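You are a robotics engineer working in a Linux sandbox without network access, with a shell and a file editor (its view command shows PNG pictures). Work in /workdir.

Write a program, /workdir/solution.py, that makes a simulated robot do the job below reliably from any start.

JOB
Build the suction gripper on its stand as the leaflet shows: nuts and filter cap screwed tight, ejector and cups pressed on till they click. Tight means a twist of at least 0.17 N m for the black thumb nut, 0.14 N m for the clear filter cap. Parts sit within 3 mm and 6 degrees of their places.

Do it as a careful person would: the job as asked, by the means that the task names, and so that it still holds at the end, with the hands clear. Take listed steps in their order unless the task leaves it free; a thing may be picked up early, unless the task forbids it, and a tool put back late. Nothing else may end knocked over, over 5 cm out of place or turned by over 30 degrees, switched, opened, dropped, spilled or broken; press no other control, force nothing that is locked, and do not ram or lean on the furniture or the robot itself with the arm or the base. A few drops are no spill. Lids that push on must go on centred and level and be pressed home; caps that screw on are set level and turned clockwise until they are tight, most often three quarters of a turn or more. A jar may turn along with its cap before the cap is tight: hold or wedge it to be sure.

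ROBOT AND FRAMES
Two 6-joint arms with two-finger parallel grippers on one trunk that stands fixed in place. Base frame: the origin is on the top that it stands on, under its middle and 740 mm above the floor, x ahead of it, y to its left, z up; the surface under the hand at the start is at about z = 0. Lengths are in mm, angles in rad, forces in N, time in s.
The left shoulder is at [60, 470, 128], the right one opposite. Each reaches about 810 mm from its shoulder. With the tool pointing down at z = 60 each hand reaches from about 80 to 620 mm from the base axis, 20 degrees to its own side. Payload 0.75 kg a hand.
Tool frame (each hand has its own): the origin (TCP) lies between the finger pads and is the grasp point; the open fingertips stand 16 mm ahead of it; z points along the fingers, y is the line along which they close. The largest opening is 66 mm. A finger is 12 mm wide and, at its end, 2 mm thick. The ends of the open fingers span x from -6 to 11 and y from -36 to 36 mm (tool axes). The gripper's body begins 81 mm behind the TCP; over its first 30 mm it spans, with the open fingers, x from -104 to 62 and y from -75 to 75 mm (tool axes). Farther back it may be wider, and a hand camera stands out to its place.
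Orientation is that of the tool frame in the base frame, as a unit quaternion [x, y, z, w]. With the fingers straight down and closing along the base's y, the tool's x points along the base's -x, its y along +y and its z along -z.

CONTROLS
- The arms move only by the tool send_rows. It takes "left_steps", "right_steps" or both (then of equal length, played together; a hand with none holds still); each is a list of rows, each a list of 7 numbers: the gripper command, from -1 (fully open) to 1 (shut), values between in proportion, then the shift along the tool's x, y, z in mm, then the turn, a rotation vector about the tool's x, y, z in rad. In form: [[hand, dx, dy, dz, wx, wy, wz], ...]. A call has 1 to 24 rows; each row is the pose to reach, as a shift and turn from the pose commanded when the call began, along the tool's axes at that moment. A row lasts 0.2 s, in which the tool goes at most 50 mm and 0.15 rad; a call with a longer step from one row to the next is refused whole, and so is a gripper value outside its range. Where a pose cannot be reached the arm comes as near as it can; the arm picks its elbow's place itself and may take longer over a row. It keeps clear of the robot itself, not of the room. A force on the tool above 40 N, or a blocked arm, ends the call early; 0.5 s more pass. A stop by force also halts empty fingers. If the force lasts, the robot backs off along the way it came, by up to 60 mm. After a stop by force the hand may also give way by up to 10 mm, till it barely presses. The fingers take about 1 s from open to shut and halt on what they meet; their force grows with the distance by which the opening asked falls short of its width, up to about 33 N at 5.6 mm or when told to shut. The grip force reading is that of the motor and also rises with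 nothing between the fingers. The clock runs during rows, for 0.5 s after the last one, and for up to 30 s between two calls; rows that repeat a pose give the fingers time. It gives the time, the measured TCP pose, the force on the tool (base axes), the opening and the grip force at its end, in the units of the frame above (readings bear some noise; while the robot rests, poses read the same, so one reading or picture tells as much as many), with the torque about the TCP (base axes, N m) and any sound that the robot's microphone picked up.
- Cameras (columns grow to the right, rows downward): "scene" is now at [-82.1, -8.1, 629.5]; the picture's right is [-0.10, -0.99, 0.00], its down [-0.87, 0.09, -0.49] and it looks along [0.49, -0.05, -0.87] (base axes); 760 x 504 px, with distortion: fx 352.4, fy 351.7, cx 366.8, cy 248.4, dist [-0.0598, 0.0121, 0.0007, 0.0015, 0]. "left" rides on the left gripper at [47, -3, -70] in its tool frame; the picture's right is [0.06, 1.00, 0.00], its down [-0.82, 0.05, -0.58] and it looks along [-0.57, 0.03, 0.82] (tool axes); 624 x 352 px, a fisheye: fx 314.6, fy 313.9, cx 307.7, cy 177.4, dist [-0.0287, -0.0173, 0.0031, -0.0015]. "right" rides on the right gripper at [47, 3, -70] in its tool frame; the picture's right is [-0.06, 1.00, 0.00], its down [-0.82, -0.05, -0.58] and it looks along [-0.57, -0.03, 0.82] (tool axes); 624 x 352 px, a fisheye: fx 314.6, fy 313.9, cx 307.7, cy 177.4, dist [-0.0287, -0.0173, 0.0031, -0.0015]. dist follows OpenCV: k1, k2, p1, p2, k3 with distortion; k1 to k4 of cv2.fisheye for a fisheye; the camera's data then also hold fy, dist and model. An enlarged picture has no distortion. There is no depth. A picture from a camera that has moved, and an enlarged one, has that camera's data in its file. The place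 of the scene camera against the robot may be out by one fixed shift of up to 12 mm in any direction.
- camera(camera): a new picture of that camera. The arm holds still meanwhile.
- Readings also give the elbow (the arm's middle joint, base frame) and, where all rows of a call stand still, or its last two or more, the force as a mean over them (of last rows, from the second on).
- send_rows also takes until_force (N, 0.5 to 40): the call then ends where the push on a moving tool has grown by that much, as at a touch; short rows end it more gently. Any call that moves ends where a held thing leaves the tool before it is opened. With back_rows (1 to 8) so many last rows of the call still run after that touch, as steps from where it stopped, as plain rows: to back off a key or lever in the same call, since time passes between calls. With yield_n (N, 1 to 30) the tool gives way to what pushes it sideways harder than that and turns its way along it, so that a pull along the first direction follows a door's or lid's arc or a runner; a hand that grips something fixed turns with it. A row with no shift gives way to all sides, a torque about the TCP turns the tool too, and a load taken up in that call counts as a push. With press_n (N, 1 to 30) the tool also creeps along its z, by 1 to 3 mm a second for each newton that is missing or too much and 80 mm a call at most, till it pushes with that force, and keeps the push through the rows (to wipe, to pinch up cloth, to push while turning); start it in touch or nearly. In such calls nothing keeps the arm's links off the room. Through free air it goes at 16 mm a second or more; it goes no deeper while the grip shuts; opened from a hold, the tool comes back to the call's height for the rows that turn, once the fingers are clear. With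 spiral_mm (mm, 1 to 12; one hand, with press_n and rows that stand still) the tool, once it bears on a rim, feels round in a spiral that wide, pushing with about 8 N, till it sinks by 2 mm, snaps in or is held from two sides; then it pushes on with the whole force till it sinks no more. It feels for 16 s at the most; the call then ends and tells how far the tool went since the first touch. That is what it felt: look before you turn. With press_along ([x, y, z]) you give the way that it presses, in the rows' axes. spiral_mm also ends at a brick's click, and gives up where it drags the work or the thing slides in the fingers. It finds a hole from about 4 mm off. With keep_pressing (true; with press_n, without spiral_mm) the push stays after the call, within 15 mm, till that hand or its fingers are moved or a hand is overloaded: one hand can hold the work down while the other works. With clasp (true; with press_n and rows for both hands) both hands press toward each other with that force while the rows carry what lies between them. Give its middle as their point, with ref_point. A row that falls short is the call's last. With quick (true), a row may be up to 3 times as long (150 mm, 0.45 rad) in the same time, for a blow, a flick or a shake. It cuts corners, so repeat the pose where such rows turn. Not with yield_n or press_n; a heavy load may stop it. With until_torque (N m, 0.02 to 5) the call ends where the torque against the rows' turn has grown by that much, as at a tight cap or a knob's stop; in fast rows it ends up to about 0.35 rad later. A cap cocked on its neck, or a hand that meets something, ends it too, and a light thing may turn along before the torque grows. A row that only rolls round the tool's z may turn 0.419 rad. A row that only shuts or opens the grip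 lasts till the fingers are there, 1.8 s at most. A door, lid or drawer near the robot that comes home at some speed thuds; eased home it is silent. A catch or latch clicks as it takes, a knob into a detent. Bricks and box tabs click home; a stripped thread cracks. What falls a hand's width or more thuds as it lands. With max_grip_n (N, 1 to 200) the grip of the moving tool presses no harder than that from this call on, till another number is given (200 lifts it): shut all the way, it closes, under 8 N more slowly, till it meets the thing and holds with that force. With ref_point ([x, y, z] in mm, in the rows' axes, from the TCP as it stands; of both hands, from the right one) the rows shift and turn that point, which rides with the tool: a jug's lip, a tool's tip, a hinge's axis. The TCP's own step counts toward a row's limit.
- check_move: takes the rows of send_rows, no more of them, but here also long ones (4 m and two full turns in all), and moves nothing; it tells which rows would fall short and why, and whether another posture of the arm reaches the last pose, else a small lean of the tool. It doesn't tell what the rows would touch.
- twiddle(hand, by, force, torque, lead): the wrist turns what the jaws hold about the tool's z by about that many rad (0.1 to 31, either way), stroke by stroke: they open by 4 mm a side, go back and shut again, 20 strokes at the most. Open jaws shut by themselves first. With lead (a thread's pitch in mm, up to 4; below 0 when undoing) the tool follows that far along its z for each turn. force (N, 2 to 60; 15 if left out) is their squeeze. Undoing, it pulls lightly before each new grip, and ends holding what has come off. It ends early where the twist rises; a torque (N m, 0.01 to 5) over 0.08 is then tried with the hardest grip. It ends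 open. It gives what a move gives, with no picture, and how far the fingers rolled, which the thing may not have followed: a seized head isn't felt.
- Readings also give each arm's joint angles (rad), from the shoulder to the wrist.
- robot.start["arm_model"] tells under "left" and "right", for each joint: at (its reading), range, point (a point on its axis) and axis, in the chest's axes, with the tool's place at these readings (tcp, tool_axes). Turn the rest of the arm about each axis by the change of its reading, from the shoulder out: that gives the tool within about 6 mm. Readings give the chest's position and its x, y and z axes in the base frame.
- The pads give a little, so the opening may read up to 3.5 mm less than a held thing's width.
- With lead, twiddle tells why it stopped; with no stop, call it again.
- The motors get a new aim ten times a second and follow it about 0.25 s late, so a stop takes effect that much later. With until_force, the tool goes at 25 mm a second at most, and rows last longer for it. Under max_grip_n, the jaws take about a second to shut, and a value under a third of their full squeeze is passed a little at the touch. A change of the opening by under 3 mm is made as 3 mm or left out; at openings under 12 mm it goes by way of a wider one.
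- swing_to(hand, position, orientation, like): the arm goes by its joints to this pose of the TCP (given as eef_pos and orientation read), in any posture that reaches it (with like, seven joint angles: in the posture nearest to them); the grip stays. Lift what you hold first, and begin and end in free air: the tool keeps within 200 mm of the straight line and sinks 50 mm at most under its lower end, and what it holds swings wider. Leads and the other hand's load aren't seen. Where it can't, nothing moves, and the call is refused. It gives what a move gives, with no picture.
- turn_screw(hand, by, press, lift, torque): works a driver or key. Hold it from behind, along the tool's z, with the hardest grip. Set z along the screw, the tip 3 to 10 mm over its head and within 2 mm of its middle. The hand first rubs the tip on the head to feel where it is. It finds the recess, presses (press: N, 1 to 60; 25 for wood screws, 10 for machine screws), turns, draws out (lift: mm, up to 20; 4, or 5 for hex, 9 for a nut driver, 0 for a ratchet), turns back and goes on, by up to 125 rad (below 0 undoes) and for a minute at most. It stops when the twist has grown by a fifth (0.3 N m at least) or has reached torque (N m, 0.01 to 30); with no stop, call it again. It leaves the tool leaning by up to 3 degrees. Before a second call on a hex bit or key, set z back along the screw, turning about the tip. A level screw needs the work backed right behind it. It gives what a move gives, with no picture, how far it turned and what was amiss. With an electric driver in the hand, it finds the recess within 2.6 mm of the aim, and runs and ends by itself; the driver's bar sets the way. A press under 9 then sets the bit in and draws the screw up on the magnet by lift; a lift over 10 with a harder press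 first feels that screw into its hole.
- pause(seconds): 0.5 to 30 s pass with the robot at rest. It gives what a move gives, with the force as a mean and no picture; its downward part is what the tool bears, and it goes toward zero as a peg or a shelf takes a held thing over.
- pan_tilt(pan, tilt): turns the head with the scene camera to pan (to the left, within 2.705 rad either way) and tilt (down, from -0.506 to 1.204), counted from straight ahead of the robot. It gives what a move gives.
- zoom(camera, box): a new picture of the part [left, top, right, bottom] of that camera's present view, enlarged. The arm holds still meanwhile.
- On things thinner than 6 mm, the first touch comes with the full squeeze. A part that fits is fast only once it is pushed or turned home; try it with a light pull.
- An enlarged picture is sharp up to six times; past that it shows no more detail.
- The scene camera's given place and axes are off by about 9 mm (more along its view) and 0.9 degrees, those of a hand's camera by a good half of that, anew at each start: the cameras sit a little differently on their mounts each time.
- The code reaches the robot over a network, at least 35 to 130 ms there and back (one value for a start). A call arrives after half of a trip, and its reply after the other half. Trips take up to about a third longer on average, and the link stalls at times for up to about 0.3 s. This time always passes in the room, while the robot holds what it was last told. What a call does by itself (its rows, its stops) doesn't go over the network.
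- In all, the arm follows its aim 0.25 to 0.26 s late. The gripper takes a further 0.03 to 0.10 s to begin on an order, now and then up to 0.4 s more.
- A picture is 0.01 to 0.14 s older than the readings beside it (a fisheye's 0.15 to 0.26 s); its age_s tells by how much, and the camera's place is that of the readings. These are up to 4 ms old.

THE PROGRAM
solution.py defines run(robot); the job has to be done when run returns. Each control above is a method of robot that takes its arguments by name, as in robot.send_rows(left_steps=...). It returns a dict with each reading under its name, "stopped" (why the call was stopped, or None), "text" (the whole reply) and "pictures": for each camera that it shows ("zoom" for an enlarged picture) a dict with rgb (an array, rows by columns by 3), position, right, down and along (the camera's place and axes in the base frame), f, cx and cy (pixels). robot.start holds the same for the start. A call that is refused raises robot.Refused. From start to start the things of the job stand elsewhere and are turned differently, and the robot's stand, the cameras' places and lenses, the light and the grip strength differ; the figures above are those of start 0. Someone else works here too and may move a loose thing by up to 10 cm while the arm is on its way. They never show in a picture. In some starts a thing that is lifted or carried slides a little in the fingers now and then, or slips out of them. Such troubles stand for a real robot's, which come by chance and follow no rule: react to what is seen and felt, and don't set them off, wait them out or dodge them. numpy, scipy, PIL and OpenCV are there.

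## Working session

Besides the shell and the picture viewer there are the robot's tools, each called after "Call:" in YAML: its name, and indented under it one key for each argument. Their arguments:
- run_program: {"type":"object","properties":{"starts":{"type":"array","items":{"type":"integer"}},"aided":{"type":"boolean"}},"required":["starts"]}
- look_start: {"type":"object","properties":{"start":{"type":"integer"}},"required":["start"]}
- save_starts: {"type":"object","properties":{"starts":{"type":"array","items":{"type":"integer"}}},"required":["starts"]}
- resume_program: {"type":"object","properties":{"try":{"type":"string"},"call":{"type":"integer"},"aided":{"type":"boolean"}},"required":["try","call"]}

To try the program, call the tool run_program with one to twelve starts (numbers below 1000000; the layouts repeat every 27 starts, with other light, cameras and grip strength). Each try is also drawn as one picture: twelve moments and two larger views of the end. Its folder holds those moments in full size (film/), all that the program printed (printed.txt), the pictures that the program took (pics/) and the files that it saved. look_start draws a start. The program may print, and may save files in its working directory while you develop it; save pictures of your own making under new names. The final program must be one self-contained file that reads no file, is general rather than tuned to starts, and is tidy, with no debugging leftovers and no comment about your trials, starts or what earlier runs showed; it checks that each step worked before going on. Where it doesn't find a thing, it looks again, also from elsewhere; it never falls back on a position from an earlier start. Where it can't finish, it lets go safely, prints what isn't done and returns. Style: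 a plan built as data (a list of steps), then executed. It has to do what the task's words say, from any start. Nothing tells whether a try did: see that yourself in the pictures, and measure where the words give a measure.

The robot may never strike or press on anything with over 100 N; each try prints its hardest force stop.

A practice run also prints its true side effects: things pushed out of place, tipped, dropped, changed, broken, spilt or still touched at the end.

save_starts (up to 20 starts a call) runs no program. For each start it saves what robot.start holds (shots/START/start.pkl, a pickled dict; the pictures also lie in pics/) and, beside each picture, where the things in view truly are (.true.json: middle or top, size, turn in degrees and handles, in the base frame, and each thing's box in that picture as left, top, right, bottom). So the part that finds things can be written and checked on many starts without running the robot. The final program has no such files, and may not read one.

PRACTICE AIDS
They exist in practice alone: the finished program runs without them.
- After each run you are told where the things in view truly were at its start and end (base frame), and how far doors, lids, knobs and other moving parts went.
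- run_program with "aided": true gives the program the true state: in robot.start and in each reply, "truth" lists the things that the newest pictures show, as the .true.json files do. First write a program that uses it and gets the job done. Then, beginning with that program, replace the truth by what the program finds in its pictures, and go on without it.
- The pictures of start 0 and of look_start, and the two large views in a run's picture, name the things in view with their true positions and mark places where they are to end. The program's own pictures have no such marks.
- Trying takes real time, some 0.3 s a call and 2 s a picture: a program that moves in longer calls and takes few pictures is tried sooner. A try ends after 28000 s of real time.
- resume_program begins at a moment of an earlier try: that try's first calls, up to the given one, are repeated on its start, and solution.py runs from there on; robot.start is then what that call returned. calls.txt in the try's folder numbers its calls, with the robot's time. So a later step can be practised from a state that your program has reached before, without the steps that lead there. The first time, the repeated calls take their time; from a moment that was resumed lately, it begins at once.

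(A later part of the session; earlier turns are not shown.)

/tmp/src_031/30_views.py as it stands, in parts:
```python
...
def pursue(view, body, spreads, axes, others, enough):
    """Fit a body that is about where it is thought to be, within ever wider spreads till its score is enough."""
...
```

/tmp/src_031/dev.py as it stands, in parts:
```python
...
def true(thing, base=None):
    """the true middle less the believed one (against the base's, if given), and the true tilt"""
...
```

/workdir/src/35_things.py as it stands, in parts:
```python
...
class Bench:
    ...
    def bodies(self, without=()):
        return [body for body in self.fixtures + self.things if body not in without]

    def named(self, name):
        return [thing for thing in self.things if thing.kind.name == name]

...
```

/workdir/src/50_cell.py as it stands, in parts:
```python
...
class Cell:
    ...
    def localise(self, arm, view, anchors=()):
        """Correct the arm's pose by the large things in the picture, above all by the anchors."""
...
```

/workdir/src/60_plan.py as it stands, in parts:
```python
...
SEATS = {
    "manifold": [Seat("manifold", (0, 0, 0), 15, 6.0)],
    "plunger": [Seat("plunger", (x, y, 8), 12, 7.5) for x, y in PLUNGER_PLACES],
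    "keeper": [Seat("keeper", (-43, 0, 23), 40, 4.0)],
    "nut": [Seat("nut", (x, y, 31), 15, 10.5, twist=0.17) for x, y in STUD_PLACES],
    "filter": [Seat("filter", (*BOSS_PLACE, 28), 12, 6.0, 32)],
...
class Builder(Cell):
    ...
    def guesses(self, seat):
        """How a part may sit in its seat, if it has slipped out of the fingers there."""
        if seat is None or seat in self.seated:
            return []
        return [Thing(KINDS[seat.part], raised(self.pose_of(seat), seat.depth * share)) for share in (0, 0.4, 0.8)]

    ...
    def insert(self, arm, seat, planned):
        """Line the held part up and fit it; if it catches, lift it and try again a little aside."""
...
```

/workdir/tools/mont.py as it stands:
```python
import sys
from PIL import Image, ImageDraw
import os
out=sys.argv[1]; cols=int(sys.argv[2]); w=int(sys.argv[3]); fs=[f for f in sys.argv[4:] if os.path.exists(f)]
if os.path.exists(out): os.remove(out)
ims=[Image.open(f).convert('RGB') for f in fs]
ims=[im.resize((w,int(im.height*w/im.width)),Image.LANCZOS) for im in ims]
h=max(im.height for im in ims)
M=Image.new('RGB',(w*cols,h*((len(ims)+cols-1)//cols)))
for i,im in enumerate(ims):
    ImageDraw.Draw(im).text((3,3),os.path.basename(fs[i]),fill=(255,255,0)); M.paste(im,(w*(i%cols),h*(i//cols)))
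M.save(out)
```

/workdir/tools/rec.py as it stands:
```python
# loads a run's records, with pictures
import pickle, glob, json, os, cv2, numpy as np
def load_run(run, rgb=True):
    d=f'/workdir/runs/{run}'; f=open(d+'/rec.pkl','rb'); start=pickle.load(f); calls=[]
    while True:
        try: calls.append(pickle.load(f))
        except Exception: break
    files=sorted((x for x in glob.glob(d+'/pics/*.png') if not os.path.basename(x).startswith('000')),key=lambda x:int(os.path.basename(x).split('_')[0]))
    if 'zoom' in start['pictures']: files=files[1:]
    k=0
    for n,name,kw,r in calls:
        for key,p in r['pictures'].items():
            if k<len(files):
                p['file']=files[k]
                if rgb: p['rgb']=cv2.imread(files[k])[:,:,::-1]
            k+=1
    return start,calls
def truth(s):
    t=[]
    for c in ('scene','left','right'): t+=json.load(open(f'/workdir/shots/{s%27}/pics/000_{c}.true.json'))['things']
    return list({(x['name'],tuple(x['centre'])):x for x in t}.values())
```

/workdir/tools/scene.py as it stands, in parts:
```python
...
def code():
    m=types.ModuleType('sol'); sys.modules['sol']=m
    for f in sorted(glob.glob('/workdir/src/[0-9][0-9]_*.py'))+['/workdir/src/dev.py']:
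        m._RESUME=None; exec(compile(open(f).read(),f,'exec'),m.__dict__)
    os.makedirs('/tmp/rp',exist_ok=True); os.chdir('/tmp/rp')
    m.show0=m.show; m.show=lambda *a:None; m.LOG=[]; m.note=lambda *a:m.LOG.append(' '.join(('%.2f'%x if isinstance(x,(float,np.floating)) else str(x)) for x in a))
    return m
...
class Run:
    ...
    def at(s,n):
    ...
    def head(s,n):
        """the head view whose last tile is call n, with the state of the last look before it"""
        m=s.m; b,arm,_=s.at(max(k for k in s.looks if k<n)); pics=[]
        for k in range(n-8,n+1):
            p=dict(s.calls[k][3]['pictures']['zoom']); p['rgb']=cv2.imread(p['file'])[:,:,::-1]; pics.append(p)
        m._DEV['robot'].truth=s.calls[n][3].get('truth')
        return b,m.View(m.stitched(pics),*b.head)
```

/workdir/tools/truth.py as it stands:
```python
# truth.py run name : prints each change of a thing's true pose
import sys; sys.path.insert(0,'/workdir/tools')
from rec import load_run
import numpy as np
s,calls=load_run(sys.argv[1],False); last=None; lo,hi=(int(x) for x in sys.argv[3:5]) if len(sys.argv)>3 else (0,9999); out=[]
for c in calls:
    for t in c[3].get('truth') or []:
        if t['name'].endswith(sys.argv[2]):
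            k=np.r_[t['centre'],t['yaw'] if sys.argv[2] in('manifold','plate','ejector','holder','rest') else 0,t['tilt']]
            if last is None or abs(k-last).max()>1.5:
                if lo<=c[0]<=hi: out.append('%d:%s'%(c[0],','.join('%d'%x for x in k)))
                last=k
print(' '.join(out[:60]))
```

```bash
cd /workdir; cat src/45_grips.py; cat exp/inj.py; cat tools/lg.sh; grep -n "STEP 15" runs/033_start67/log.txt | head -3; wc -l runs/033_start67/log.txt
```

```text
# ---------------------------------------------------------------- ways to hold the parts, and routes to their seats

PAD_X = 3.0
HOVER = 55.0
PLAYS = ((7.0, 0.0), (4.5, 0.2), (2.5, 1.8))
CROWDING = ((16, 0.1), (10, 0.3), (6, 0.8), (4, 2.0), (2, 5.0), (0, np.inf))
RELAY_COST, END_ON_COST = 3.5, 4.0
SHARED_SPOT = np.array([170.0, 0.0])

# A hold: the point between the pads, how far it lies along the tool's z, the part's width there, the turn that lays
# the part's y along the line on which the fingers close, their greatest lean about that line (degrees), and a cost.
Hold = collections.namedtuple("Hold", "point depth width turn lean cost")
ACROSS, FLAT, ENDS = np.eye(3), rot_z(np.pi / 2), rot_x(np.pi / 2)
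HOLDS = {
    "manifold": [Hold((0, 0, 10), 11.5, 56, ACROSS, 30, 0), *[Hold((x, 0, 10), 11.5, 56, ACROSS, 15, 4) for x in (-22, 22)]],
    "plunger": [Hold((0, 0, 36), 6, 9.6, ACROSS, 180, 0), Hold((0, 0, 23), 13, 10, ACROSS, 180, 2),
                Hold((0, 0, 47), 10, 10, ACROSS, 30, 2), Hold((0, 0, 27.5), 13.5, 55, ENDS, 0, 6)],
    "keeper": [Hold((0, 0, 4), 11, 52, ACROSS, 30, 0), Hold((0, 0, 4), 14, 52, ACROSS, 8, 2)],
    "nut": [Hold((0, 0, 10), 9.5, 23.4, ACROSS, 180, 0), Hold((0, 0, 10.5), 13, 23.4, ACROSS, 180, 0.9),
            Hold((0, 0, 7.5), 9, 15, ENDS, 0, 1)],
    "filter": [Hold((0, 0, 13), 8, 14, ACROSS, 180, 0), Hold((0, 0, 13), 13, 14, ACROSS, 180, 1),
               Hold((0, 0, 11), 12, 22, ENDS, 0, 2)],
    "cap": [Hold((0, 0, 23), 6, 31.6, ACROSS, 180, 0), Hold((0, 0, 24), 12, 31.6, ACROSS, 180, 0.8),
            Hold((0, 0, 18), 6, 36, ENDS, 0, 2)],
    "ejector": [Hold((0, 0, 24), 8, 40, ACROSS, 180, 0), Hold((0, 0, 24), 12, 40, ACROSS, 180, 0.5),
                Hold((0, 0, 28), 10, 18, FLAT, 180, 0.3), Hold((0, 7, 28), 11, 56, ENDS, 180, 3)],
    "cup": [Hold((0, 0, 17), 8, 21, ACROSS, 180, 0), Hold((0, 0, 17), 12, 21, ACROSS, 180, 0.6),
            Hold((0, 0, 4), 11, 14, ACROSS, 180, 2.5), Hold((0, 0, 13.5), 10, 27, ENDS, 0, 2)]}

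Move = collections.namedtuple("Move", "cost arm thing hold grip destination final")


@functools.cache
def grips_of(kind):
    """Tool poses in the part's frame, by hold and by spin about its axis, and the hold that each row belongs to."""
    grips = []
    for hold in HOLDS[kind.name]:
        leans = [angle for angle in np.arange(-180, 180, 7.5) if abs(angle) <= hold.lean]
        for angle, flip in itertools.product(leans, (0, np.pi) if kind.folds == 1 or not hold.lean else (0,)):
            turn = hold.turn @ rot_y(angle * DEGREE) @ FINGERS_DOWN @ rot_z(flip)
            grips.append((frame(turn, hold.point - turn @ (PAD_X, 0, hold.depth)), hold))
    tools, holds = zip(*grips)
    spins = np.array([frame(rot_z(2 * np.pi * k / kind.folds)) for k in range(kind.folds)])
    return spins @ np.array(tools)[:, None], holds


def crowding(relief, poses, points, wider, under):
    """For each pose, a cost that grows as its points come near what stands on the bench."""
    world = points @ poses[:, :3, :3].transpose(0, 2, 1) + poses[:, None, :3, 3]
    cells, costs = relief.cells(world), np.zeros(len(poses))
    for margin, cost in CROWDING:
        costs[(relief.grown(margin + wider)[cells] > world[..., 2] - under).any(1)] = cost
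    return costs


def hand_crowding(relief, tools, opening, spare=0):
    blades, body = hand_points(round(opening))
    return np.maximum(crowding(relief, tools, blades, spare, 1.5 + spare), crowding(relief, tools, body, 6, 6 + spare))


def arm_strain(relief, arm, joints):
    """For each posture, a cost that grows near the end of the reach; infinite out of range or in collision."""
    _, elbows, wrists = arm.layout(joints)
    forearm = np.linspace(elbows, wrists, 6, axis=1)
    blocked = (relief.at(forearm, 56) > forearm[..., 2] - 50).any(1) | ~in_range(joints)
    cramped = np.minimum(joints - JOINTS_LOW, JOINTS_HIGH - joints) / [0.2, 0.1, 0.5, 0.3, 0.3, 0.3]
    return np.where(blocked, np.inf, (np.clip(1 - cramped, 0, 1) ** 2).sum(1) * 1.5)


def opening_costs(relief, tools, width, plays=PLAYS):
    """For each play between the open fingers and the part, what it costs to have the hand at these poses."""
    return np.array([hand_crowding(relief, tools, min(width + 2 * play, WIDEST)) + cost for play, cost in plays])


def best_opening(relief, tool, width):
    return min(width + 2 * PLAYS[opening_costs(relief, tool[None], width).argmin()][0], WIDEST)


def tool_costs(relief, arms, tools, widths, plays=PLAYS[1:], headroom=HOVER):
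    """What it costs each arm to come down on each of these tool poses, round parts of these widths."""
    tilt, roll = np.arccos(np.clip(-tools[:, 2, 2], -1, 1)) / (50 * DEGREE), np.abs(tools[:, 2, 1]) / DEGREE
    common = np.where((tilt < 1.25) & (roll < 22), 0.6 * tilt ** 2 + tilt ** 4 + (roll / 12) ** 2, np.inf)
    for width in set(widths):
        chosen = np.isfinite(common) & (widths == width)
        common[chosen] += opening_costs(relief, tools[chosen], width, plays).min(0)
    costs, chosen = np.array([common] * len(arms)), np.isfinite(common)
    for row, arm in zip(costs, arms if chosen.any() else ()):
        row[chosen] += np.max([arm_strain(relief, arm, arm.solve(raised(tools[chosen], h))) for h in (0, headroom)], 0)
    return costs


def grip_costs(relief, arms, kind, pose, **options):
    """What it costs each arm to take the part at this pose by each of its grips."""
    grips, holds = grips_of(kind)
    widths = np.repeat([hold.width for hold in holds], kind.folds)
    return tool_costs(relief, arms, pose @ grips.reshape(-1, 4, 4), widths, **options).reshape(len(arms), len(holds), -1)


def relay_poses(bench, relief, kind):
    """Ways to set a part down on bare places, well apart, where both arms have the best chance of reaching it."""
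    grid = level_grid((240, 0, 0), 340, 10).reshape(-1, 3)
    room = np.sum([relief.at(grid, round(kind.shape.radius) + rim) < 1 for rim in (14, 30, 46, 62)], 0)
    spots = []
    for k in np.argsort(np.linalg.norm(grid[:, :2] - SHARED_SPOT, axis=1) / 70 - room):
        if len(spots) < 3 and room[k] and bench.inset(grid[k]) > 90 and all(norm(grid[k] - s) > 80 for s in spots):
            spots.append(grid[k])
    turns = [turn for rest in kind.rests for turn in kind.turned(rest, 45)]
    return [kind.squared(shift(*spot) @ turn) for spot in spots for turn in turns]


def first_move(bench, arms, thing, seat, depth, failures, direct=True, relays=False):
    """The first move of the cheapest way to bring the thing to its seat: at once, or by way of relays on the bench."""
    kind, relief = thing.kind, bench.relief([thing])
    grips, holds = grips_of(kind)
    hold_costs = np.array([hold.cost for hold in holds])
    thing.pose = kind.squared(thing.pose)
    picks = grip_costs(relief, arms, kind, thing.pose) + hold_costs[:, None]
    for tool in failures:
        misses = np.linalg.norm((thing.pose @ grips - tool)[..., :3, :] * [60, 60, 60, 1], axis=(2, 3))
        picks += 3 * np.exp(-(misses / 40) ** 2)
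    ends = [seat] + (relay_poses(bench, relief, kind) if relays else [])
    end_on = kind.small & (grips[:, :, 2, :3] @ unit(arms[0].mount[:3, 3]) > np.cos(20 * DEGREE))
    tables = [grip_costs(relief, arms, kind, seat, headroom=depth + 30) + END_ON_COST * end_on]
    tables += [grip_costs(relief, arms, kind, pose, plays=PLAYS[1:2]) for pose in ends[1:]]
    best = np.array([table.min(2) for table in tables])
    links = (best[:, None] + best[None] + hold_costs).min((2, 3)) + RELAY_COST
    onward = np.r_[0, links[1:, 0]]
    onward = np.minimum(onward, (links + onward).min(1))
    if not direct:
        onward = np.r_[np.inf, np.minimum(onward[1:], 20)]
    totals = picks.min(2) + best + onward[:, None, None]
    end, side, hold = np.unravel_index(totals.argmin(), totals.shape)
    grip, last = (grips[hold, table[side, hold].argmin()] for table in (picks, tables[end]))
    return Move(totals.min(), arms[side], thing, holds[hold], grip, ends[end] @ last @ inverse(grip), end == 0)


def best_move(bench, arms, things, seat, depth, failures):
    """The cheapest move that brings one of these things nearer to the seat; relays are tried only at need."""
    for relays in (False, True):
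        moves = [first_move(bench, arms, thing, seat, depth, failures, relays=relays) for thing in things]
        move = min(moves, key=lambda move: move.cost)
        if move.cost < RELAY_COST + 2:
            break
    return move


def rolled(arm, tool, angle):
    """The tool pose turned about its z, so that the arm's last joint stands at this angle."""
    return tool @ frame(rot_z(angle - arm.solve(tool)[5]))


def best_stroke(relief, arms, tool, width):
    """The arm that can turn its hand farthest at this pose, and the first and last angle of its last joint."""
    angles, strokes = np.linspace(-2.5, 2.5, 26), []
    for arm in arms:
        tools = np.array([rolled(arm, tool, angle) for angle in angles])
        costs = tool_costs(relief, [arm], tools, np.full(len(tools), width))[0]
        strokes += [(angles[b] - angles[a] - costs[a:b + 1].mean(), arm, angles[a], angles[b])
                    for a, b in itertools.combinations(range(len(angles)), 2)]
    worth, *stroke = max(strokes, key=lambda entry: entry[0])
    if np.isinf(worth):
        raise Trouble("there is no room to turn the hand")
    return stroke


def route(relief, arm, pose):
    """Joint angles at the corners of the best clear way to a true pose, or None."""
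    start, ends, ways = arm.pose(), np.array([arm.joints, arm.solve(pose)]), []
    for height, tucked in itertools.product((0, 130, 180, 240, 320), (False, True)):
        tops = arm.solve([raised(end, max(height - end[2, 3], 0)) for end in (start, pose)])
        tops = np.where(in_range(tops)[:, None], tops, ends)
        inner = arm.solve(frame(FINGERS_DOWN, arm.shoulder * [1, 1, 0] + (300, 0, max(height, 130))))
        hubs = np.where([1, 0, 0, 0, 0, 1], tops, inner) if tucked else []
        corners = np.array([ends[0], tops[0], *hubs, tops[1], ends[1]])
        joints = np.vstack([np.linspace(a, b, int(np.abs(b - a).max() / 0.04) + 2) for a, b in zip(corners, corners[1:])])
        tools = arm.layout(joints)[0]
        away = np.min([np.linalg.norm(tools[:, :2, 3] - end[:2, 3], axis=1) for end in (start, pose)], 0) > 25
        costs = np.zeros(len(tools))
        for spare, chosen, worst in ((0, away | True, 40), (14, away, 3)):
            near = hand_crowding(relief, tools[chosen], arm.opening, spare)
            if arm.part:
                near += crowding(relief, tools[chosen] @ arm.hold, arm.part.shape.dots, spare, spare - 2)
            costs[chosen] += np.minimum(near, worst)
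        costs += 40 * np.isinf(arm_strain(relief, arm, joints))
        ways.append((costs.sum() + 0.03 * len(joints), corners[1:]))
    return min(ways, key=lambda way: way[0])
_hit = set()
def _lose(self, arm, seat, tag):
    if (seat.part, tag) in _hit: return
    _hit.add((seat.part, tag)); part, arm.part = arm.part, None; part.lost = True
    arm.set_opening(arm.opening + 8); note('INJECT', tag)
    raise Trouble('injected')
_release, _push, _close = Builder.release, Builder.push_home, Builder.close_round
def _r(self, arm, seat):
    if not seat.push: _lose(self, arm, seat, 'release')
    _release(self, arm, seat)
def _p(self, arm, seat):
    _lose(self, arm, seat, 'push'); return _push(self, arm, seat)
_n = collections.Counter()
def _c(self, arm, seat, tool, width):
    _n[seat.part] += 1
    if _n[seat.part] == 3:
        self.seated.pop(seat).lost = True; self.done = {step for step in self.done if step.seat != seat}; note('INJECT close'); raise Trouble('injected')
    _close(self, arm, seat, tool, width)
Builder.release, Builder.push_home, Builder.close_round = _r, _p, _c
#!/bin/bash
# lg.sh run from to [pattern to drop]
awk -v a=$2 -v b=$3 '{n=substr($1,2)+0; if(n>=a&&n<=b)print}' /workdir/runs/$1/log.txt | grep -v -E "${4:-   settle}" | sed -E 's/ c[0-9]+\]/]/; s/\[ +/[/g; s/  +/ /g; s/-0\. /0 /g; s/ 0\. / 0 /g' | cut -c1-${W:-170}
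890:[862 1377s c79] STEP 15 press in the ejector
925:[896 1422s c82] STEP 15 press in the ejector
933:[909 1437s c86] STEP 15 press in the ejector
987 runs/033_start67/log.txt
```

```bash
cd /workdir; tools/lg.sh 033_start67 880 2000 "   settle|localise|  move" | head -90; ls runs/033_start67/dbg | tail -30; cat src/20_solids.py | head -120; grep -n "EJECTOR" -A12 src/25_drawings.py | head -40
```

```text
[880 1408s] follow ejector 0.95 [93.8] 38.90
[880 1408s] line up [0.2 -1. 12.9 0 -0.1 -0.3] TRUE-0.1,+1.1,-1.9/t2~0
[881 1410s] lower 4.50 [0.5 0.9 -2.6 0.1 -0.1 -0.2] [0.2 0.6 1.8]
[882 1411s] lower 9.00 [0.5 0.8 -3.4 0.3 -0.2 -0.1] [-1.2 -1.7 5.2]
[884 1412s] follow ejector 0.80 [81.3 81.3 81.3] 38.90
[884 1412s] seen ejector [0.9 -1.6 7.3 0.1 0 -0.6] TRUE-0.9,+1.7,-0.2/t1~0
[885 1414s] INJECT push
[885 1414s] TROUBLE injected 
[896 1422s] survey [('leaflet', 0.79, [535.0, 198.0, 132.0]), ('wide tray', 1.0, [259.0, -259.0, 9.0]), ('long tray', 1.0, [369.0, -258.0, 7.0]), ('cup', 0.7, [198.0, -14
[896 1422s] STEP 15 press in the ejector
[896 1422s] plan right ejector 0.90 [290. -30. 60.] final w 40 tilts [1, 0]
[898 1427s] refind ejector [0.29, 0.3] [0. 0 0. 0 0. 0.] TRUE-1.5,-1.0,+12.9/t17~1
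[898 1427s] TROUBLE the ejector isn't where it was 
[909 1437s] survey [('leaflet', 0.79, [535.0, 198.0, 132.0]), ('wide tray', 1.0, [259.0, -259.0, 9.0]), ('long tray', 1.0, [369.0, -258.0, 7.0]), ('cup', 0.7, [198.0, -14
[909 1437s] STEP 15 press in the ejector
[909 1437s] plan right ejector 0.90 [290. -30. 60.] final w 40 tilts [1, 0]
[911 1443s] refind ejector [0.26, 0.36] [-11.2 5.5 0.9 -0.2 0.1 6.3] TRUE+9.4,-6.4,+12.5/t17~0
[911 1443s] plan right ejector 1.00 [279. -25. 61.] final w 40 tilts [1, 0]
[913 1448s] refind ejector [0.37, 0.37] [0.9 -0.5 0.4 0.1 -0.3 -1. ] TRUE+8.5,-5.9,+12.1/t17~1
[916 1456s] refind ejector [0.3, 0.3] [0. 0 0. 0 0. 0.] TRUE+8.5,-5.9,+12.1/t17~1
[916 1456s] TROUBLE the ejector isn't where it was 
[927 1467s] survey [('leaflet', 0.79, [535.0, 198.0, 132.0]), ('wide tray', 1.0, [259.0, -259.0, 9.0]), ('long tray', 1.0, [369.0, -258.0, 7.0]), ('cup', 0.7, [198.0, -14
[927 1467s] STEP 15 press in the ejector
[927 1467s] plan right ejector 0.90 [290. -30. 60.] final w 40 tilts [1, 0]
[929 1472s] refind ejector [0.31, 0.32] [0. 0 0. 0 0. 0.] TRUE-1.6,-1.0,+13.0/t17~1
[929 1472s] TROUBLE the ejector isn't where it was 
[940 1482s] survey [('leaflet', 0.79, [535.0, 198.0, 132.0]), ('wide tray', 1.0, [259.0, -259.0, 9.0]), ('long tray', 1.0, [369.0, -258.0, 7.0]), ('cup', 0.7, [198.0, -14
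[940 1482s] STEP 15 press in the ejector
[940 1482s] plan right ejector 0.90 [290. -30. 60.] final w 40 tilts [1, 0]
[942 1488s] refind ejector [0.26, 0.32] [0. 0 0. 0 0. 0.] TRUE-1.8,-0.9,+13.4/t17~0
[942 1488s] TROUBLE the ejector isn't where it was 
[953 1498s] survey [('leaflet', 0.79, [535.0, 198.0, 132.0]), ('wide tray', 1.0, [259.0, -259.0, 9.0]), ('long tray', 1.0, [369.0, -258.0, 7.0]), ('cup', 0.7, [198.0, -14
[953 1498s] STEP 15 press in the ejector
[953 1498s] plan right ejector 0.90 [290. -30. 60.] final w 40 tilts [1, 0]
[955 1504s] refind ejector [0.29, 0.29] [0. 0 0. 0 0. 0.] TRUE-1.7,-0.9,+13.2/t17~0
[955 1504s] TROUBLE the ejector isn't where it was 
[966 1514s] survey [('leaflet', 0.79, [535.0, 198.0, 132.0]), ('wide tray', 1.0, [259.0, -259.0, 9.0]), ('long tray', 1.0, [369.0, -258.0, 7.0]), ('cup', 0.7, [198.0, -14
[966 1514s] STEP 15 press in the ejector
[966 1514s] plan right ejector 0.90 [290. -30. 60.] final w 40 tilts [1, 0]
[968 1520s] refind ejector [0.29, 0.29] [0. 0 0. 0 0. 0.] TRUE-1.8,-0.9,+13.4/t17~0
[968 1520s] TROUBLE the ejector isn't where it was 
[979 1529s] survey [('leaflet', 0.79, [535.0, 198.0, 132.0]), ('wide tray', 1.0, [259.0, -259.0, 9.0]), ('long tray', 1.0, [369.0, -258.0, 7.0]), ('cup', 0.7, [198.0, -14
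[979 1529s] STEP 15 press in the ejector
[979 1529s] plan right ejector 0.90 [290. -30. 60.] final w 40 tilts [1, 0]
[981 1535s] refind ejector [0.3, 0.28] [0. 0 0. 0 0. 0.] TRUE-1.6,-1.0,+13.1/t17~0
[981 1535s] TROUBLE the ejector isn't where it was 
[992 1545s] survey [('leaflet', 0.79, [535.0, 198.0, 132.0]), ('wide tray', 1.0, [259.0, -259.0, 9.0]), ('long tray', 1.0, [369.0, -258.0, 7.0]), ('cup', 0.7, [198.0, -14
0830_cap.jpg
0833_cap.jpg
0836_held.jpg
0839_cap.jpg
0852_cap.jpg
0861_cap.jpg
0864_ejector.jpg
0867_ejector.jpg
0870_ejector.jpg
0874_held.jpg
0876_ejector.jpg
0880_held.jpg
0884_held.jpg
0896_survey.jpg
0898_ejector.jpg
0909_survey.jpg
0911_ejector.jpg
0913_ejector.jpg
0916_ejector.jpg
0927_survey.jpg
0929_ejector.jpg
0940_survey.jpg
0942_ejector.jpg
0953_survey.jpg
0955_ejector.jpg
0966_survey.jpg
0968_ejector.jpg
0979_survey.jpg
0981_ejector.jpg
0992_survey.jpg
# ---------------------------------------------------------------- solids and their edges

PAINTS = ("plain", "red", "yellow", "blue", "pink", "dark", "light", "grey")


class Prism:
    """A convex solid, given by its corners."""

    def __init__(self, corners, paint="plain"):
        self.paint = PAINTS.index(paint)
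        self.corners = np.array(corners, float)
        hull = ConvexHull(self.corners)
        planes = hull.equations
        self.planes = planes[np.unique(planes.round(3), axis=0, return_index=True)[1]]
        self.faces, self.lines = self.corners[hull.simplices], []
        for face, neighbours in enumerate(hull.neighbors):
            for other in neighbours[neighbours > face]:
                if planes[face, :3] @ planes[other, :3] < 0.97:
                    a, b = np.intersect1d(hull.simplices[face], hull.simplices[other])
                    self.lines.append((self.corners[a], self.corners[b], planes[face], planes[other]))

    def edges(self, eye, step):
        for a, b, one, other in self.lines:
            facing = [plane[:3] @ eye + plane[3] > 0 for plane in (one, other)]
            if any(facing):
                yield line_edge(a, b, unit(one[:3] + other[:3]), step, 0 if all(facing) else self.paint)

    def hides(self, points, rays):
        height = points @ self.planes[:, :3].T + self.planes[:, 3]
        rate = rays @ self.planes[:, :3].T
        cut = -height / np.where(np.abs(rate) < 1e-9, 1e-9, rate)
        enter = np.where(rate <= -1e-9, cut, 0).max(1)
        return np.maximum(enter, 0) < np.where(rate > -1e-9, cut, 1).min(1)

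    def skin(self, step):
        patches = []
        for face in self.faces:
            sides = np.linalg.norm(np.roll(face, 1, 0) - np.roll(face, -1, 0), axis=1)
            corner, a, b = np.roll(face, -sides.argmax(), 0)
            u, v = np.meshgrid(*[np.linspace(0, 1, int(norm(end - corner) / step) + 2) for end in (a, b)])
            inside = u + v < 1.001
            patches.append(corner + np.outer(u[inside], a - corner) + np.outer(v[inside], b - corner))
        return np.unique(np.vstack(patches).round(2), axis=0)


def block(x, y, z, paint="plain"):
    return Prism([(a, b, c) for a in x for b in y for c in z], paint)


class Lathe:
    """A solid of revolution about an upright axis; its outline is a rising list of (radius, height)."""

    def __init__(self, outline, paint="plain", at=(0.0, 0.0)):
        self.paint = PAINTS.index(paint)
        self.outline = np.array(outline, float)
        self.at = np.r_[at, 0.0]
        low, high = self.outline[:-1], self.outline[1:]
        rising = high[:, 1] - low[:, 1] > 1e-3
        self.low, self.high = low[rising], high[rising]
        self.slope = (self.high[:, 0] - self.low[:, 0]) / (self.high[:, 1] - self.low[:, 1])
        along = unit(high - low)
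        self.normals = np.vstack([[0, -1], np.c_[along[:, 1], -along[:, 0]], [0, 1]])

    def edges(self, eye, step):
        eye = eye - self.at
        for (radius, z), below, above in zip(self.outline, self.normals, self.normals[1:]):
            if below @ above < 0.9:
                points, tangents, radial = circle(radius, z, step)
                sight = eye - points
                facing = [(radial * sight).sum(1) * n[0] + sight[:, 2] * n[1] > 0 for n in (below, above)]
                out = unit(below + above)
                seen = facing[0] | facing[1]
                paint = np.where(facing[0] & facing[1], 0, self.paint)
                yield points[seen] + self.at, tangents[seen], (radial * out[0] + UP * out[1])[seen], paint[seen]
        away, bearing = max(np.hypot(eye[0], eye[1]), 1e-6), heading(eye)
        for low, high, slope in zip(self.low, self.high, self.slope):
            cosine = (low[0] + slope * (eye[2] - low[1])) / away
            if abs(cosine) < 1:
                for side in (-1, 1):
                    angle = bearing + side * np.arccos(cosine)
                    radial = np.array([np.cos(angle), np.sin(angle), 0.0])
                    a, b = (self.at + radial * r + UP * z for r, z in (low, high))
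                    yield line_edge(a, b, unit(radial - UP * slope), step, self.paint)

    def hides(self, points, rays):
        points = points - self.at
        climb = np.where(np.abs(rays[:, 2:]) < 1e-6, 1e-6, rays[:, 2:])
        a, b = (self.low[:, 1] - points[:, 2:]) / climb, (self.high[:, 1] - points[:, 2:]) / climb
        first, last = np.maximum(np.minimum(a, b), 0), np.minimum(np.maximum(a, b), 1)
        radius, growth = self.low[:, 0] + self.slope * (points[:, 2:] - self.low[:, 1]), self.slope * climb
        square = (rays[:, :2] ** 2).sum(1)[:, None] - growth ** 2
        linear = (rays[:, :2] * points[:, :2]).sum(1)[:, None] - radius * growth
        fixed = (points[:, :2] ** 2).sum(1)[:, None] - radius ** 2
        nearest = np.clip(-linear / np.maximum(square, 1e-9), first, last)
        least = np.min([square * t * t + 2 * linear * t + fixed for t in (first, last, nearest)], 0)
        return ((least < 0) & (first < last)).any(1)

    def skin(self, step):
        rings = []
        closed = np.vstack([[0.5, self.outline[0, 1]], self.outline, [0.5, self.outline[-1, 1]]])
        for a, b in zip(closed, closed[1:]):
            for share in np.linspace(0, 1, int(norm(b - a) / step) + 1, endpoint=False):
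                rings.append(circle(*(a + share * (b - a)), step)[0])
        return np.vstack(rings) + self.at


class Opening:
    """The rim of a round hole or a square pocket in a level face."""

    def __init__(self, at, size, paint="plain", facing=1):
        self.at, self.size, self.paint, self.facing = np.array(at, float), size, PAINTS.index(paint), facing

    def edges(self, eye, step):
        if (eye[2] - self.at[2]) * self.facing < 0.15 * norm(eye - self.at):
            return
        lift = UP * self.facing * 0.3
        if np.isscalar(self.size):
            points, tangents, radial = circle(self.size, 0.0, step / 1.5)
            yield points + self.at, tangents, unit(lift - radial), np.full(len(points), self.paint)
        else:
44:EJECTOR = Shape(
45-    block((-9, 9), (-20, 20), (8, 37), "grey"), block((-5, 5), (-7, 17), (0, 8), "dark"),
46-    Lathe([(6.9, 37), (6.9, 55.5)], "yellow", at=(0, 9.7)),
47-    Lathe([(5.2, 37), (5.2, 44), (4.3, 44), (4.3, 53)], at=(0, -10.7)),
48-    Lathe([(4.6, 53), (4.6, 56)], "blue", at=(0, -10.7)))
49-LEAFLET = Shape(Prism([(x, y, z) for x in (-210, 210) for y, z in ((0, 0), (146, 265), (193, 0))], "grey"), spacing=3)
50-ARM_BASE = Shape(
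51-    Prism([(a * x, b * y, z) for x, y in ((101.6, 42.1), (42.1, 101.6))
52-           for a in (-1, 1) for b in (-1, 1) for z in (0, 7.5)], "dark"),
53-    block((-140, -60), (-55.3, 55.3), (0, 7.5), "dark"),
54-    rough=[Lathe([(68, 7), (68, 128)]), block((-200, -62), (-47, 47), (0, 70))], spacing=3)
55-ARM_GUARD = Shape(Lathe([(116, 0), (116, 70)]), spacing=3)
56-MAST = Shape(
```

```bash
cd /workdir; python3 tools/mont.py /tmp/a.png 2 700 runs/033_start67/dbg/0884_held.jpg runs/033_start67/dbg/0898_ejector.jpg runs/033_start67/dbg/0913_ejector.jpg runs/033_start67/dbg/0929_ejector.jpg; python3 tools/truth.py 033_start67 ejector 880 900; cat src/25_drawings.py; cat tools/scene.py
```

```text
881:296,-30,76,-89,1 885:293,-30,75,-89,6 886:288,-31,73,-89,17
# ---------------------------------------------------------------- drawings (mm; z is up as built)

PIN_PLACES = ((-43.0, 0.0), (81.0, -20.0))
STUD_PLACES = ((-104.0, 0.0), (18.0, 0.0))
PLUNGER_PLACES = ((-68.0, 16.0), (-18.0, 16.0), (-68.0, -16.0), (-18.0, -16.0))
BOSS_PLACE, POCKET_PLACE = (101.0, 0.0), (59.0, 5.0)
STAND_TOP = 28.0

STAND = Shape(
    block((-108, 107), (-45, 45), (0, 10.6), "grey"),
    block((-93, -23), (-24, 24), (10.6, 27), "light"),
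    block((47, 97), (-27, 24), (10.6, 27), "light"),
    block((-130.6, 130.2), (-13, 13), (0, 2.3), "grey"),
    *[Lathe([(3, 27), (3, 40.2), (1.3, 43)], at=place) for place in PIN_PLACES])
MANIFOLD = Shape(
    block((-121, 121), (-28, 28), (0, 20), "blue"),
    Lathe([(12, 20), (12, 27), (11, 28), (3, 28), (3, 37.5), (1.6, 40)], at=BOSS_PLACE),
    *[Lathe([(7, 20), (7, 23), (3, 23), (3, 44), (2, 46)], at=place) for place in STUD_PLACES],
    *[Opening((*place, 20), 5.35) for place in PLUNGER_PLACES],
    *[Opening((*place, 20), 3.5) for place in PIN_PLACES],
    Opening((*POCKET_PLACE, 20), (5.4, 12.4)))
KEEPER = Shape(
    block((-74, 74), (-26, 26), (0, 8), "light"),
    *[Opening((x, y, 8), 5.5) for x in (-25, 25) for y in (-16, 16)],
    *[Opening((x, 0, 8), 3.5) for x in (-61, 61)])
KEEPER_REST = Shape(block((-60, 60), (-17, 17), (0, 12), "pink"))
LONG_TRAY = Shape(
    block((-120, 120), (-30, 30), (0, 14), "pink"),
    Opening((-2, 0, 14), 8.0), Opening((100, 5, 14), (6.0, 13.0)))
WIDE_TRAY = Shape(
    block((-95, 95), (-45, 45), (0, 18), "pink"),
    *[Opening((x, y, 18), radius) for x in (-69, -23, 23, 69) for y, radius in ((24, 8.0), (-24, 5.7))])
PLUNGER = Shape(
    Lathe([(4.2, 0), (5, 1), (5, 12), (8, 12), (8, 15), (5, 15), (5, 29)], "yellow"),
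    Lathe([(4.8, 29), (4.8, 42)]),
    Lathe([(5, 42), (5, 44.5), (3, 46), (3, 52.7), (1.6, 55)], "yellow"))
NUT = Shape(Lathe([(7, 0), (7, 5), (11.8, 5), (11.8, 14.7)], "dark"),
            Opening((0, 0, 14.7), 3.2), Opening((0, 0, 0), 4.0, facing=-1))
FILTER = Shape(Lathe([(7, 0), (7, 22)], "grey"), Opening((0, 0, 22), 3.5), Opening((0, 0, 0), 3.5, facing=-1))
CAP = Shape(Lathe([(16.3, 0), (16.3, 13.4)], "dark"), Lathe([(15.9, 13.4), (15.9, 34.3)], "grey"),
            Opening((0, 0, 0), 12.5, facing=-1), rough=[Lathe([(12, 34), (12, 36)])])
CUP = Shape(Lathe([(7, 0), (7, 11), (10.5, 14), (8.1, 17), (10.5, 20), (8.1, 22.5), (11, 27)], "red"),
            Opening((0, 0, 0), 3.2, facing=-1))
EJECTOR = Shape(
    block((-9, 9), (-20, 20), (8, 37), "grey"), block((-5, 5), (-7, 17), (0, 8), "dark"),
    Lathe([(6.9, 37), (6.9, 55.5)], "yellow", at=(0, 9.7)),
    Lathe([(5.2, 37), (5.2, 44), (4.3, 44), (4.3, 53)], at=(0, -10.7)),
    Lathe([(4.6, 53), (4.6, 56)], "blue", at=(0, -10.7)))
LEAFLET = Shape(Prism([(x, y, z) for x in (-210, 210) for y, z in ((0, 0), (146, 265), (193, 0))], "grey"), spacing=3)
ARM_BASE = Shape(
    Prism([(a * x, b * y, z) for x, y in ((101.6, 42.1), (42.1, 101.6))
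           for a in (-1, 1) for b in (-1, 1) for z in (0, 7.5)], "dark"),
    block((-140, -60), (-55.3, 55.3), (0, 7.5), "dark"),
    rough=[Lathe([(68, 7), (68, 128)]), block((-200, -62), (-47, 47), (0, 70))], spacing=3)
ARM_GUARD = Shape(Lathe([(116, 0), (116, 70)]), spacing=3)
MAST = Shape(
    Lathe([(54, 0), (54, 12)], at=(4, 0)), block((-42, 46), (-42, 42), (0, 70)),
    Prism([(x, y, z) for x, z in ((-40, 70), (30, 70), (-125, 420), (-60, 420)) for y in (-24, 24)]), spacing=3)


@functools.cache
def hand_shape(opening):
    """A hand in its tool frame, with its fingers so many mm apart."""
    blade = [(x, y, z) for z, xs, ys in ((16, (-1.6, 8.5), (0, 1.5)), (-25, (-16.5, 16.5), (4.3, 19.3)))
             for x in xs for y in ys]
    root = [(x, y, z) for z, half, outer in ((-24, 16.5, 20), (-38, 24, 29), (-81, 30, 29))
            for x in (-half, half) for y in (4.5, outer)]
    blades, roots = ([Prism([(x, side * (y + opening / 2), z) for x, y, z in corners], "dark") for side in (-1, 1)]
                     for corners in (blade, root))
    spur = Prism([(x, y, z) for x, z in ((-102, -96), (-64, -114), (-73, -134), (-111, -117)) for y in (-21, 21)])
    palm = [block((-28, 28), (-66, 66), (-105, -81)), block((-32, 32), (-32, 32), (-200, -105)), spur]
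    return Shape(*blades, rough=[*roots, *palm], spacing=16)


@functools.cache
def hand_points(opening):
    """Points on the fingers' blades, and on the rest of the hand with its camera."""
    solids = [*hand_shape(opening).solids, block((32, 62), (-14, 14), (-105, -62))]
    return [np.vstack([solid.skin(step) for solid in group]) for group, step in ((solids[:2], 5), (solids[2:], 18))]
# rebuilds (builder, arm, view) with the present code from a run's looks.pkl
import sys, os, pickle, glob, cv2, numpy as np, types
sys.path.insert(0,'/workdir/tools')
from rec import load_run
def code():
    m=types.ModuleType('sol'); sys.modules['sol']=m
    for f in sorted(glob.glob('/workdir/src/[0-9][0-9]_*.py'))+['/workdir/src/dev.py']:
        m._RESUME=None; exec(compile(open(f).read(),f,'exec'),m.__dict__)
    os.makedirs('/tmp/rp',exist_ok=True); os.chdir('/tmp/rp')
    m.show0=m.show; m.show=lambda *a:None; m.LOG=[]; m.note=lambda *a:m.LOG.append(' '.join(('%.2f'%x if isinstance(x,(float,np.floating)) else str(x)) for x in a))
    return m
def pickles(path):
    f=open(path,'rb'); L=[]
    while True:
        try: L.append(pickle.load(f))
        except Exception: return L
class Run:
    def __init__(s,m,run):
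        s.m=m; s.start,calls=load_run(run,False); s.calls={c[0]:c for c in calls}
        s.looks={l['call']:l for l in pickles(f'/workdir/runs/{run}/looks.pkl')}
    def at(s,n):
        m=s.m; st=s.looks[n]; b=m.Builder.__new__(m.Builder); B=b.bench=m.Bench(); b.head=st['head']; b.failures=[]; b.seated={}
        B.low,B.high=st['low'],st['high']; B.fixtures+=[m.Body(m.KEEPER_REST,p) for p in st['rests']]
        for name,p,fitted,sc in st['things']:
            t=m.Thing(m.KINDS[name],p); t.fitted,t.score=fitted,sc; B.things.append(t)
        b.arms=[]
        for d in st['arms']:
            a=m.Arm.__new__(m.Arm); a.__dict__.update(d); a.part=None; b.arms.append(a)
            if isinstance(d.get('sketch'),dict): a.sketch=m.Sketch.__new__(m.Sketch); a.sketch.__dict__.update(d['sketch'])
        arm=[a for a in b.arms if a.name==st['arm']][0]
        if st['held'] is not None: arm.part=B.things[st['held']]
        reply=s.calls[n][3]; p=dict(reply['pictures']['zoom']); p['rgb']=cv2.imread(p['file'])[:,:,::-1]
        view=m.View(p,arm.pose()@arm.mount,arm.balance); view.riders=[m.Body(m.hand_shape(round(arm.opening)),m.inverse(arm.mount))]
        m._DEV['robot']=types.SimpleNamespace(n=n,t=0,truth=reply.get('truth'))
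        return b,arm,view
    def head(s,n):
        """the head view whose last tile is call n, with the state of the last look before it"""
        m=s.m; b,arm,_=s.at(max(k for k in s.looks if k<n)); pics=[]
        for k in range(n-8,n+1):
            p=dict(s.calls[k][3]['pictures']['zoom']); p['rgb']=cv2.imread(p['file'])[:,:,::-1]; pics.append(p)
        m._DEV['robot'].truth=s.calls[n][3].get('truth')
        return b,m.View(m.stitched(pics),*b.head)
```

View /tmp/a.png

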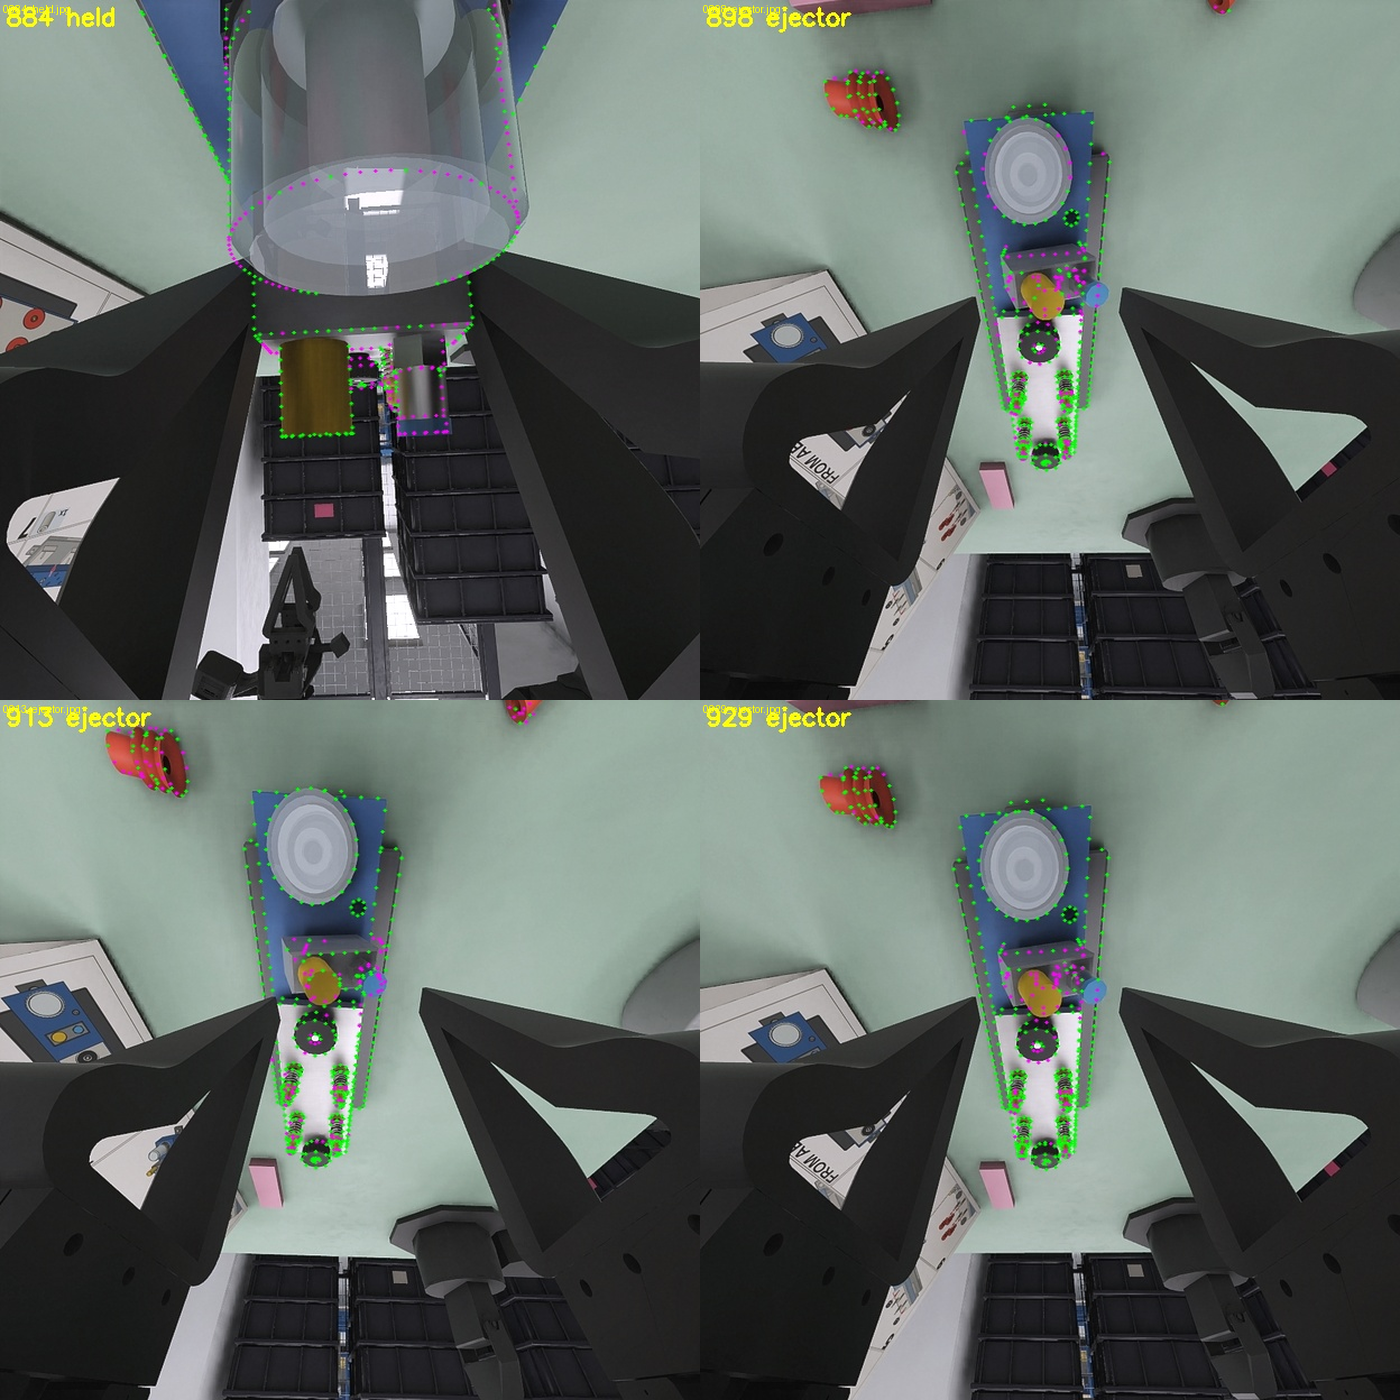

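```bash
cd /workdir; cat > /tmp/t1.py <<'EOF'
import sys; sys.path.insert(0,'/workdir/tools')
from scene import *
import time
m=code(); R=Run(m,'033_start67')
b,view=R.head(896)
man=b.bench.named('manifold')[0]; b.seated[m.SEATS['manifold'][0]]=man
ej=b.bench.named('ejector')[0]; b.bench.things.remove(ej)
seat=m.SEATS['ejector'][0]
for sp in [(1.5,1.5,3,1,1,1),(3,3,3,8,8,4),(5,5,3,12,12,5)]:
  for h in b.guesses(seat):
    t=time.time(); s=m.pursue(view,h,[sp],np.eye(3),b.bench.bodies(),0.58); print('head',sp,round(s,2),m.true(h),round(time.time()-t,2))
for n in (898,911,929,942):
    b,arm,view=R.at(n); b.localise(arm,view)
    man=b.bench.named('manifold')[0]; b.seated[m.SEATS['manifold'][0]]=man
    ej=b.bench.named('ejector')[0]
    p0=ej.pose
    for sp in [(5,5,6,10,10,8),(6,6,8,14,14,10)]:
        ej.pose=p0; t=time.time(); s=m.pursue(view,ej,[sp],np.eye(3),b.bench.bodies(),0.58); print(n,sp,round(s,2),m.true(ej),round(time.time()-t,2))
    b.bench.things.remove(ej)
    for sp in [(3,3,3,8,8,4),(5,5,3,12,12,5)]:
      for h in b.guesses(seat):
        s=m.pursue(view,h,[sp],np.eye(3),b.bench.bodies(),0.58); print('  hint',sp,round(s,2),m.true(h))
EOF
python3 /tmp/t1.py; tools/lg.sh 033_start57 0 2000 "zzzz" | grep -B6 "isn't where" | grep -v -E "settle|localise|  move" | cut -c1-160
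```

```text
head (1.5, 1.5, 3, 1, 1, 1) 0.61 TRUE-1.5,-1.0,+12.9/t17~1 0.26
head (1.5, 1.5, 3, 1, 1, 1) 0.57 TRUE-2.8,-0.9,+11.1/t17~1 0.04
head (1.5, 1.5, 3, 1, 1, 1) 0.56 TRUE-2.1,-1.0,+9.1/t17~1 0.04
head (3, 3, 3, 8, 8, 4) 0.74 TRUE+0.1,-1.1,+2.5/t17~15 0.11
head (3, 3, 3, 8, 8, 4) 0.74 TRUE+0.7,-1.1,+1.4/t17~15 0.08
head (3, 3, 3, 8, 8, 4) 0.74 TRUE+1.4,-1.2,+0.3/t17~15 0.08
head (5, 5, 3, 12, 12, 5) 0.74 TRUE+0.2,-1.1,+2.3/t17~15 0.16
head (5, 5, 3, 12, 12, 5) 0.74 TRUE+1.0,-1.2,+0.9/t17~15 0.08
head (5, 5, 3, 12, 12, 5) 0.72 TRUE+1.8,-1.2,-0.4/t17~16 0.08
898 (5, 5, 6, 10, 10, 8) 0.71 TRUE+1.5,-1.3,-1.6/t17~16 0.09
898 (6, 6, 8, 14, 14, 10) 0.71 TRUE+1.5,-1.3,-1.6/t17~16 0.09
  hint (3, 3, 3, 8, 8, 4) 0.71 TRUE+1.5,-1.3,-1.4/t17~16
  hint (3, 3, 3, 8, 8, 4) 0.71 TRUE+1.5,-1.4,-1.4/t17~16
  hint (3, 3, 3, 8, 8, 4) 0.71 TRUE+1.5,-1.3,-1.7/t17~16
  hint (5, 5, 3, 12, 12, 5) 0.71 TRUE+1.5,-1.4,-1.3/t17~16
  hint (5, 5, 3, 12, 12, 5) 0.71 TRUE+1.5,-1.3,-1.5/t17~16
  hint (5, 5, 3, 12, 12, 5) 0.71 TRUE+1.5,-1.3,-1.6/t17~16
911 (5, 5, 6, 10, 10, 8) 0.71 TRUE+1.1,-1.4,-1.0/t17~16 0.09
911 (6, 6, 8, 14, 14, 10) 0.71 TRUE+1.1,-1.4,-1.1/t17~16 0.09
  hint (3, 3, 3, 8, 8, 4) 0.71 TRUE+1.1,-1.5,-0.9/t17~16
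  hint (3, 3, 3, 8, 8, 4) 0.71 TRUE+1.1,-1.4,-1.1/t17~16
  hint (3, 3, 3, 8, 8, 4) 0.71 TRUE+1.1,-1.4,-1.3/t17~16
  hint (5, 5, 3, 12, 12, 5) 0.71 TRUE+1.1,-1.5,-0.9/t17~16
  hint (5, 5, 3, 12, 12, 5) 0.71 TRUE+1.1,-1.4,-1.0/t17~16
  hint (5, 5, 3, 12, 12, 5) 0.71 TRUE+1.1,-1.4,-1.1/t17~16
929 (5, 5, 6, 10, 10, 8) 0.71 TRUE+1.2,-1.4,-0.9/t17~16 0.09
929 (6, 6, 8, 14, 14, 10) 0.71 TRUE+1.2,-1.4,-0.9/t17~16 0.09
  hint (3, 3, 3, 8, 8, 4) 0.71 TRUE+1.2,-1.4,-0.8/t17~16
  hint (3, 3, 3, 8, 8, 4) 0.71 TRUE+1.2,-1.3,-1.0/t17~16
  hint (3, 3, 3, 8, 8, 4) 0.71 TRUE+1.3,-1.2,-1.3/t17~15
  hint (5, 5, 3, 12, 12, 5) 0.71 TRUE+1.2,-1.4,-0.8/t17~16
  hint (5, 5, 3, 12, 12, 5) 0.71 TRUE+1.2,-1.3,-1.0/t17~16
  hint (5, 5, 3, 12, 12, 5) 0.71 TRUE+1.2,-1.3,-1.0/t17~16
942 (5, 5, 6, 10, 10, 8) 0.7 TRUE+1.5,-1.4,-1.3/t17~16 0.09
942 (6, 6, 8, 14, 14, 10) 0.7 TRUE+1.5,-1.4,-1.5/t17~16 0.09
  hint (3, 3, 3, 8, 8, 4) 0.7 TRUE+1.5,-1.4,-1.2/t17~16
  hint (3, 3, 3, 8, 8, 4) 0.7 TRUE+1.5,-1.4,-1.3/t17~16
  hint (3, 3, 3, 8, 8, 4) 0.7 TRUE+1.5,-1.3,-1.6/t17~16
  hint (5, 5, 3, 12, 12, 5) 0.7 TRUE+1.5,-1.4,-1.2/t17~16
  hint (5, 5, 3, 12, 12, 5) 0.7 TRUE+1.5,-1.4,-1.3/t17~16
  hint (5, 5, 3, 12, 12, 5) 0.7 TRUE+1.5,-1.4,-1.4/t17~16
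[199 309s] refind plunger [0.37, 0.44] [0.1 -6.3 0.5 -0.8 -0.5 0 ] TRUE+5.8,+28.5,-21.0/t96~0
[199 309s] plan right plunger 0.40 [394. -264. 28.] final w 9.60 tilts [1, 0]
[200 314s] move right cost 0.36 [393. -261. 97.] [0.7 2.5 5.2 0.5 -0.7 0.1]
[201 314s] refind plunger [0.32, 0.31] [0. 0 0. 0 0. 0.] TRUE+5.8,+28.5,-21.0/t96~0
[201 314s] TROUBLE the plunger isn't where it was 
--
[993 1618s] press 0 [-1.9 -4.1 -2.6] [-0.4 -0.1 0.3 -0.1 0.1 0 ] 19.50 SNAP
[995 1621s] STEP 18 press on cup 3
[995 1621s] plan right cup 5.02 [129. -138. 10.] final w 21 tilts [36, 52]
[997 1630s] move right cost 2.79 [132. -151. 74.] [-2.7 1.1 -0.4 0.2 0.1 0.5]
[998 1630s] refind cup [0.0, 0.0] [0. 0 0. 0 0. 0.] TRUE+57.9,-37.7,-0.5/t88~88
[998 1630s] TROUBLE the cup isn't where it was 
```

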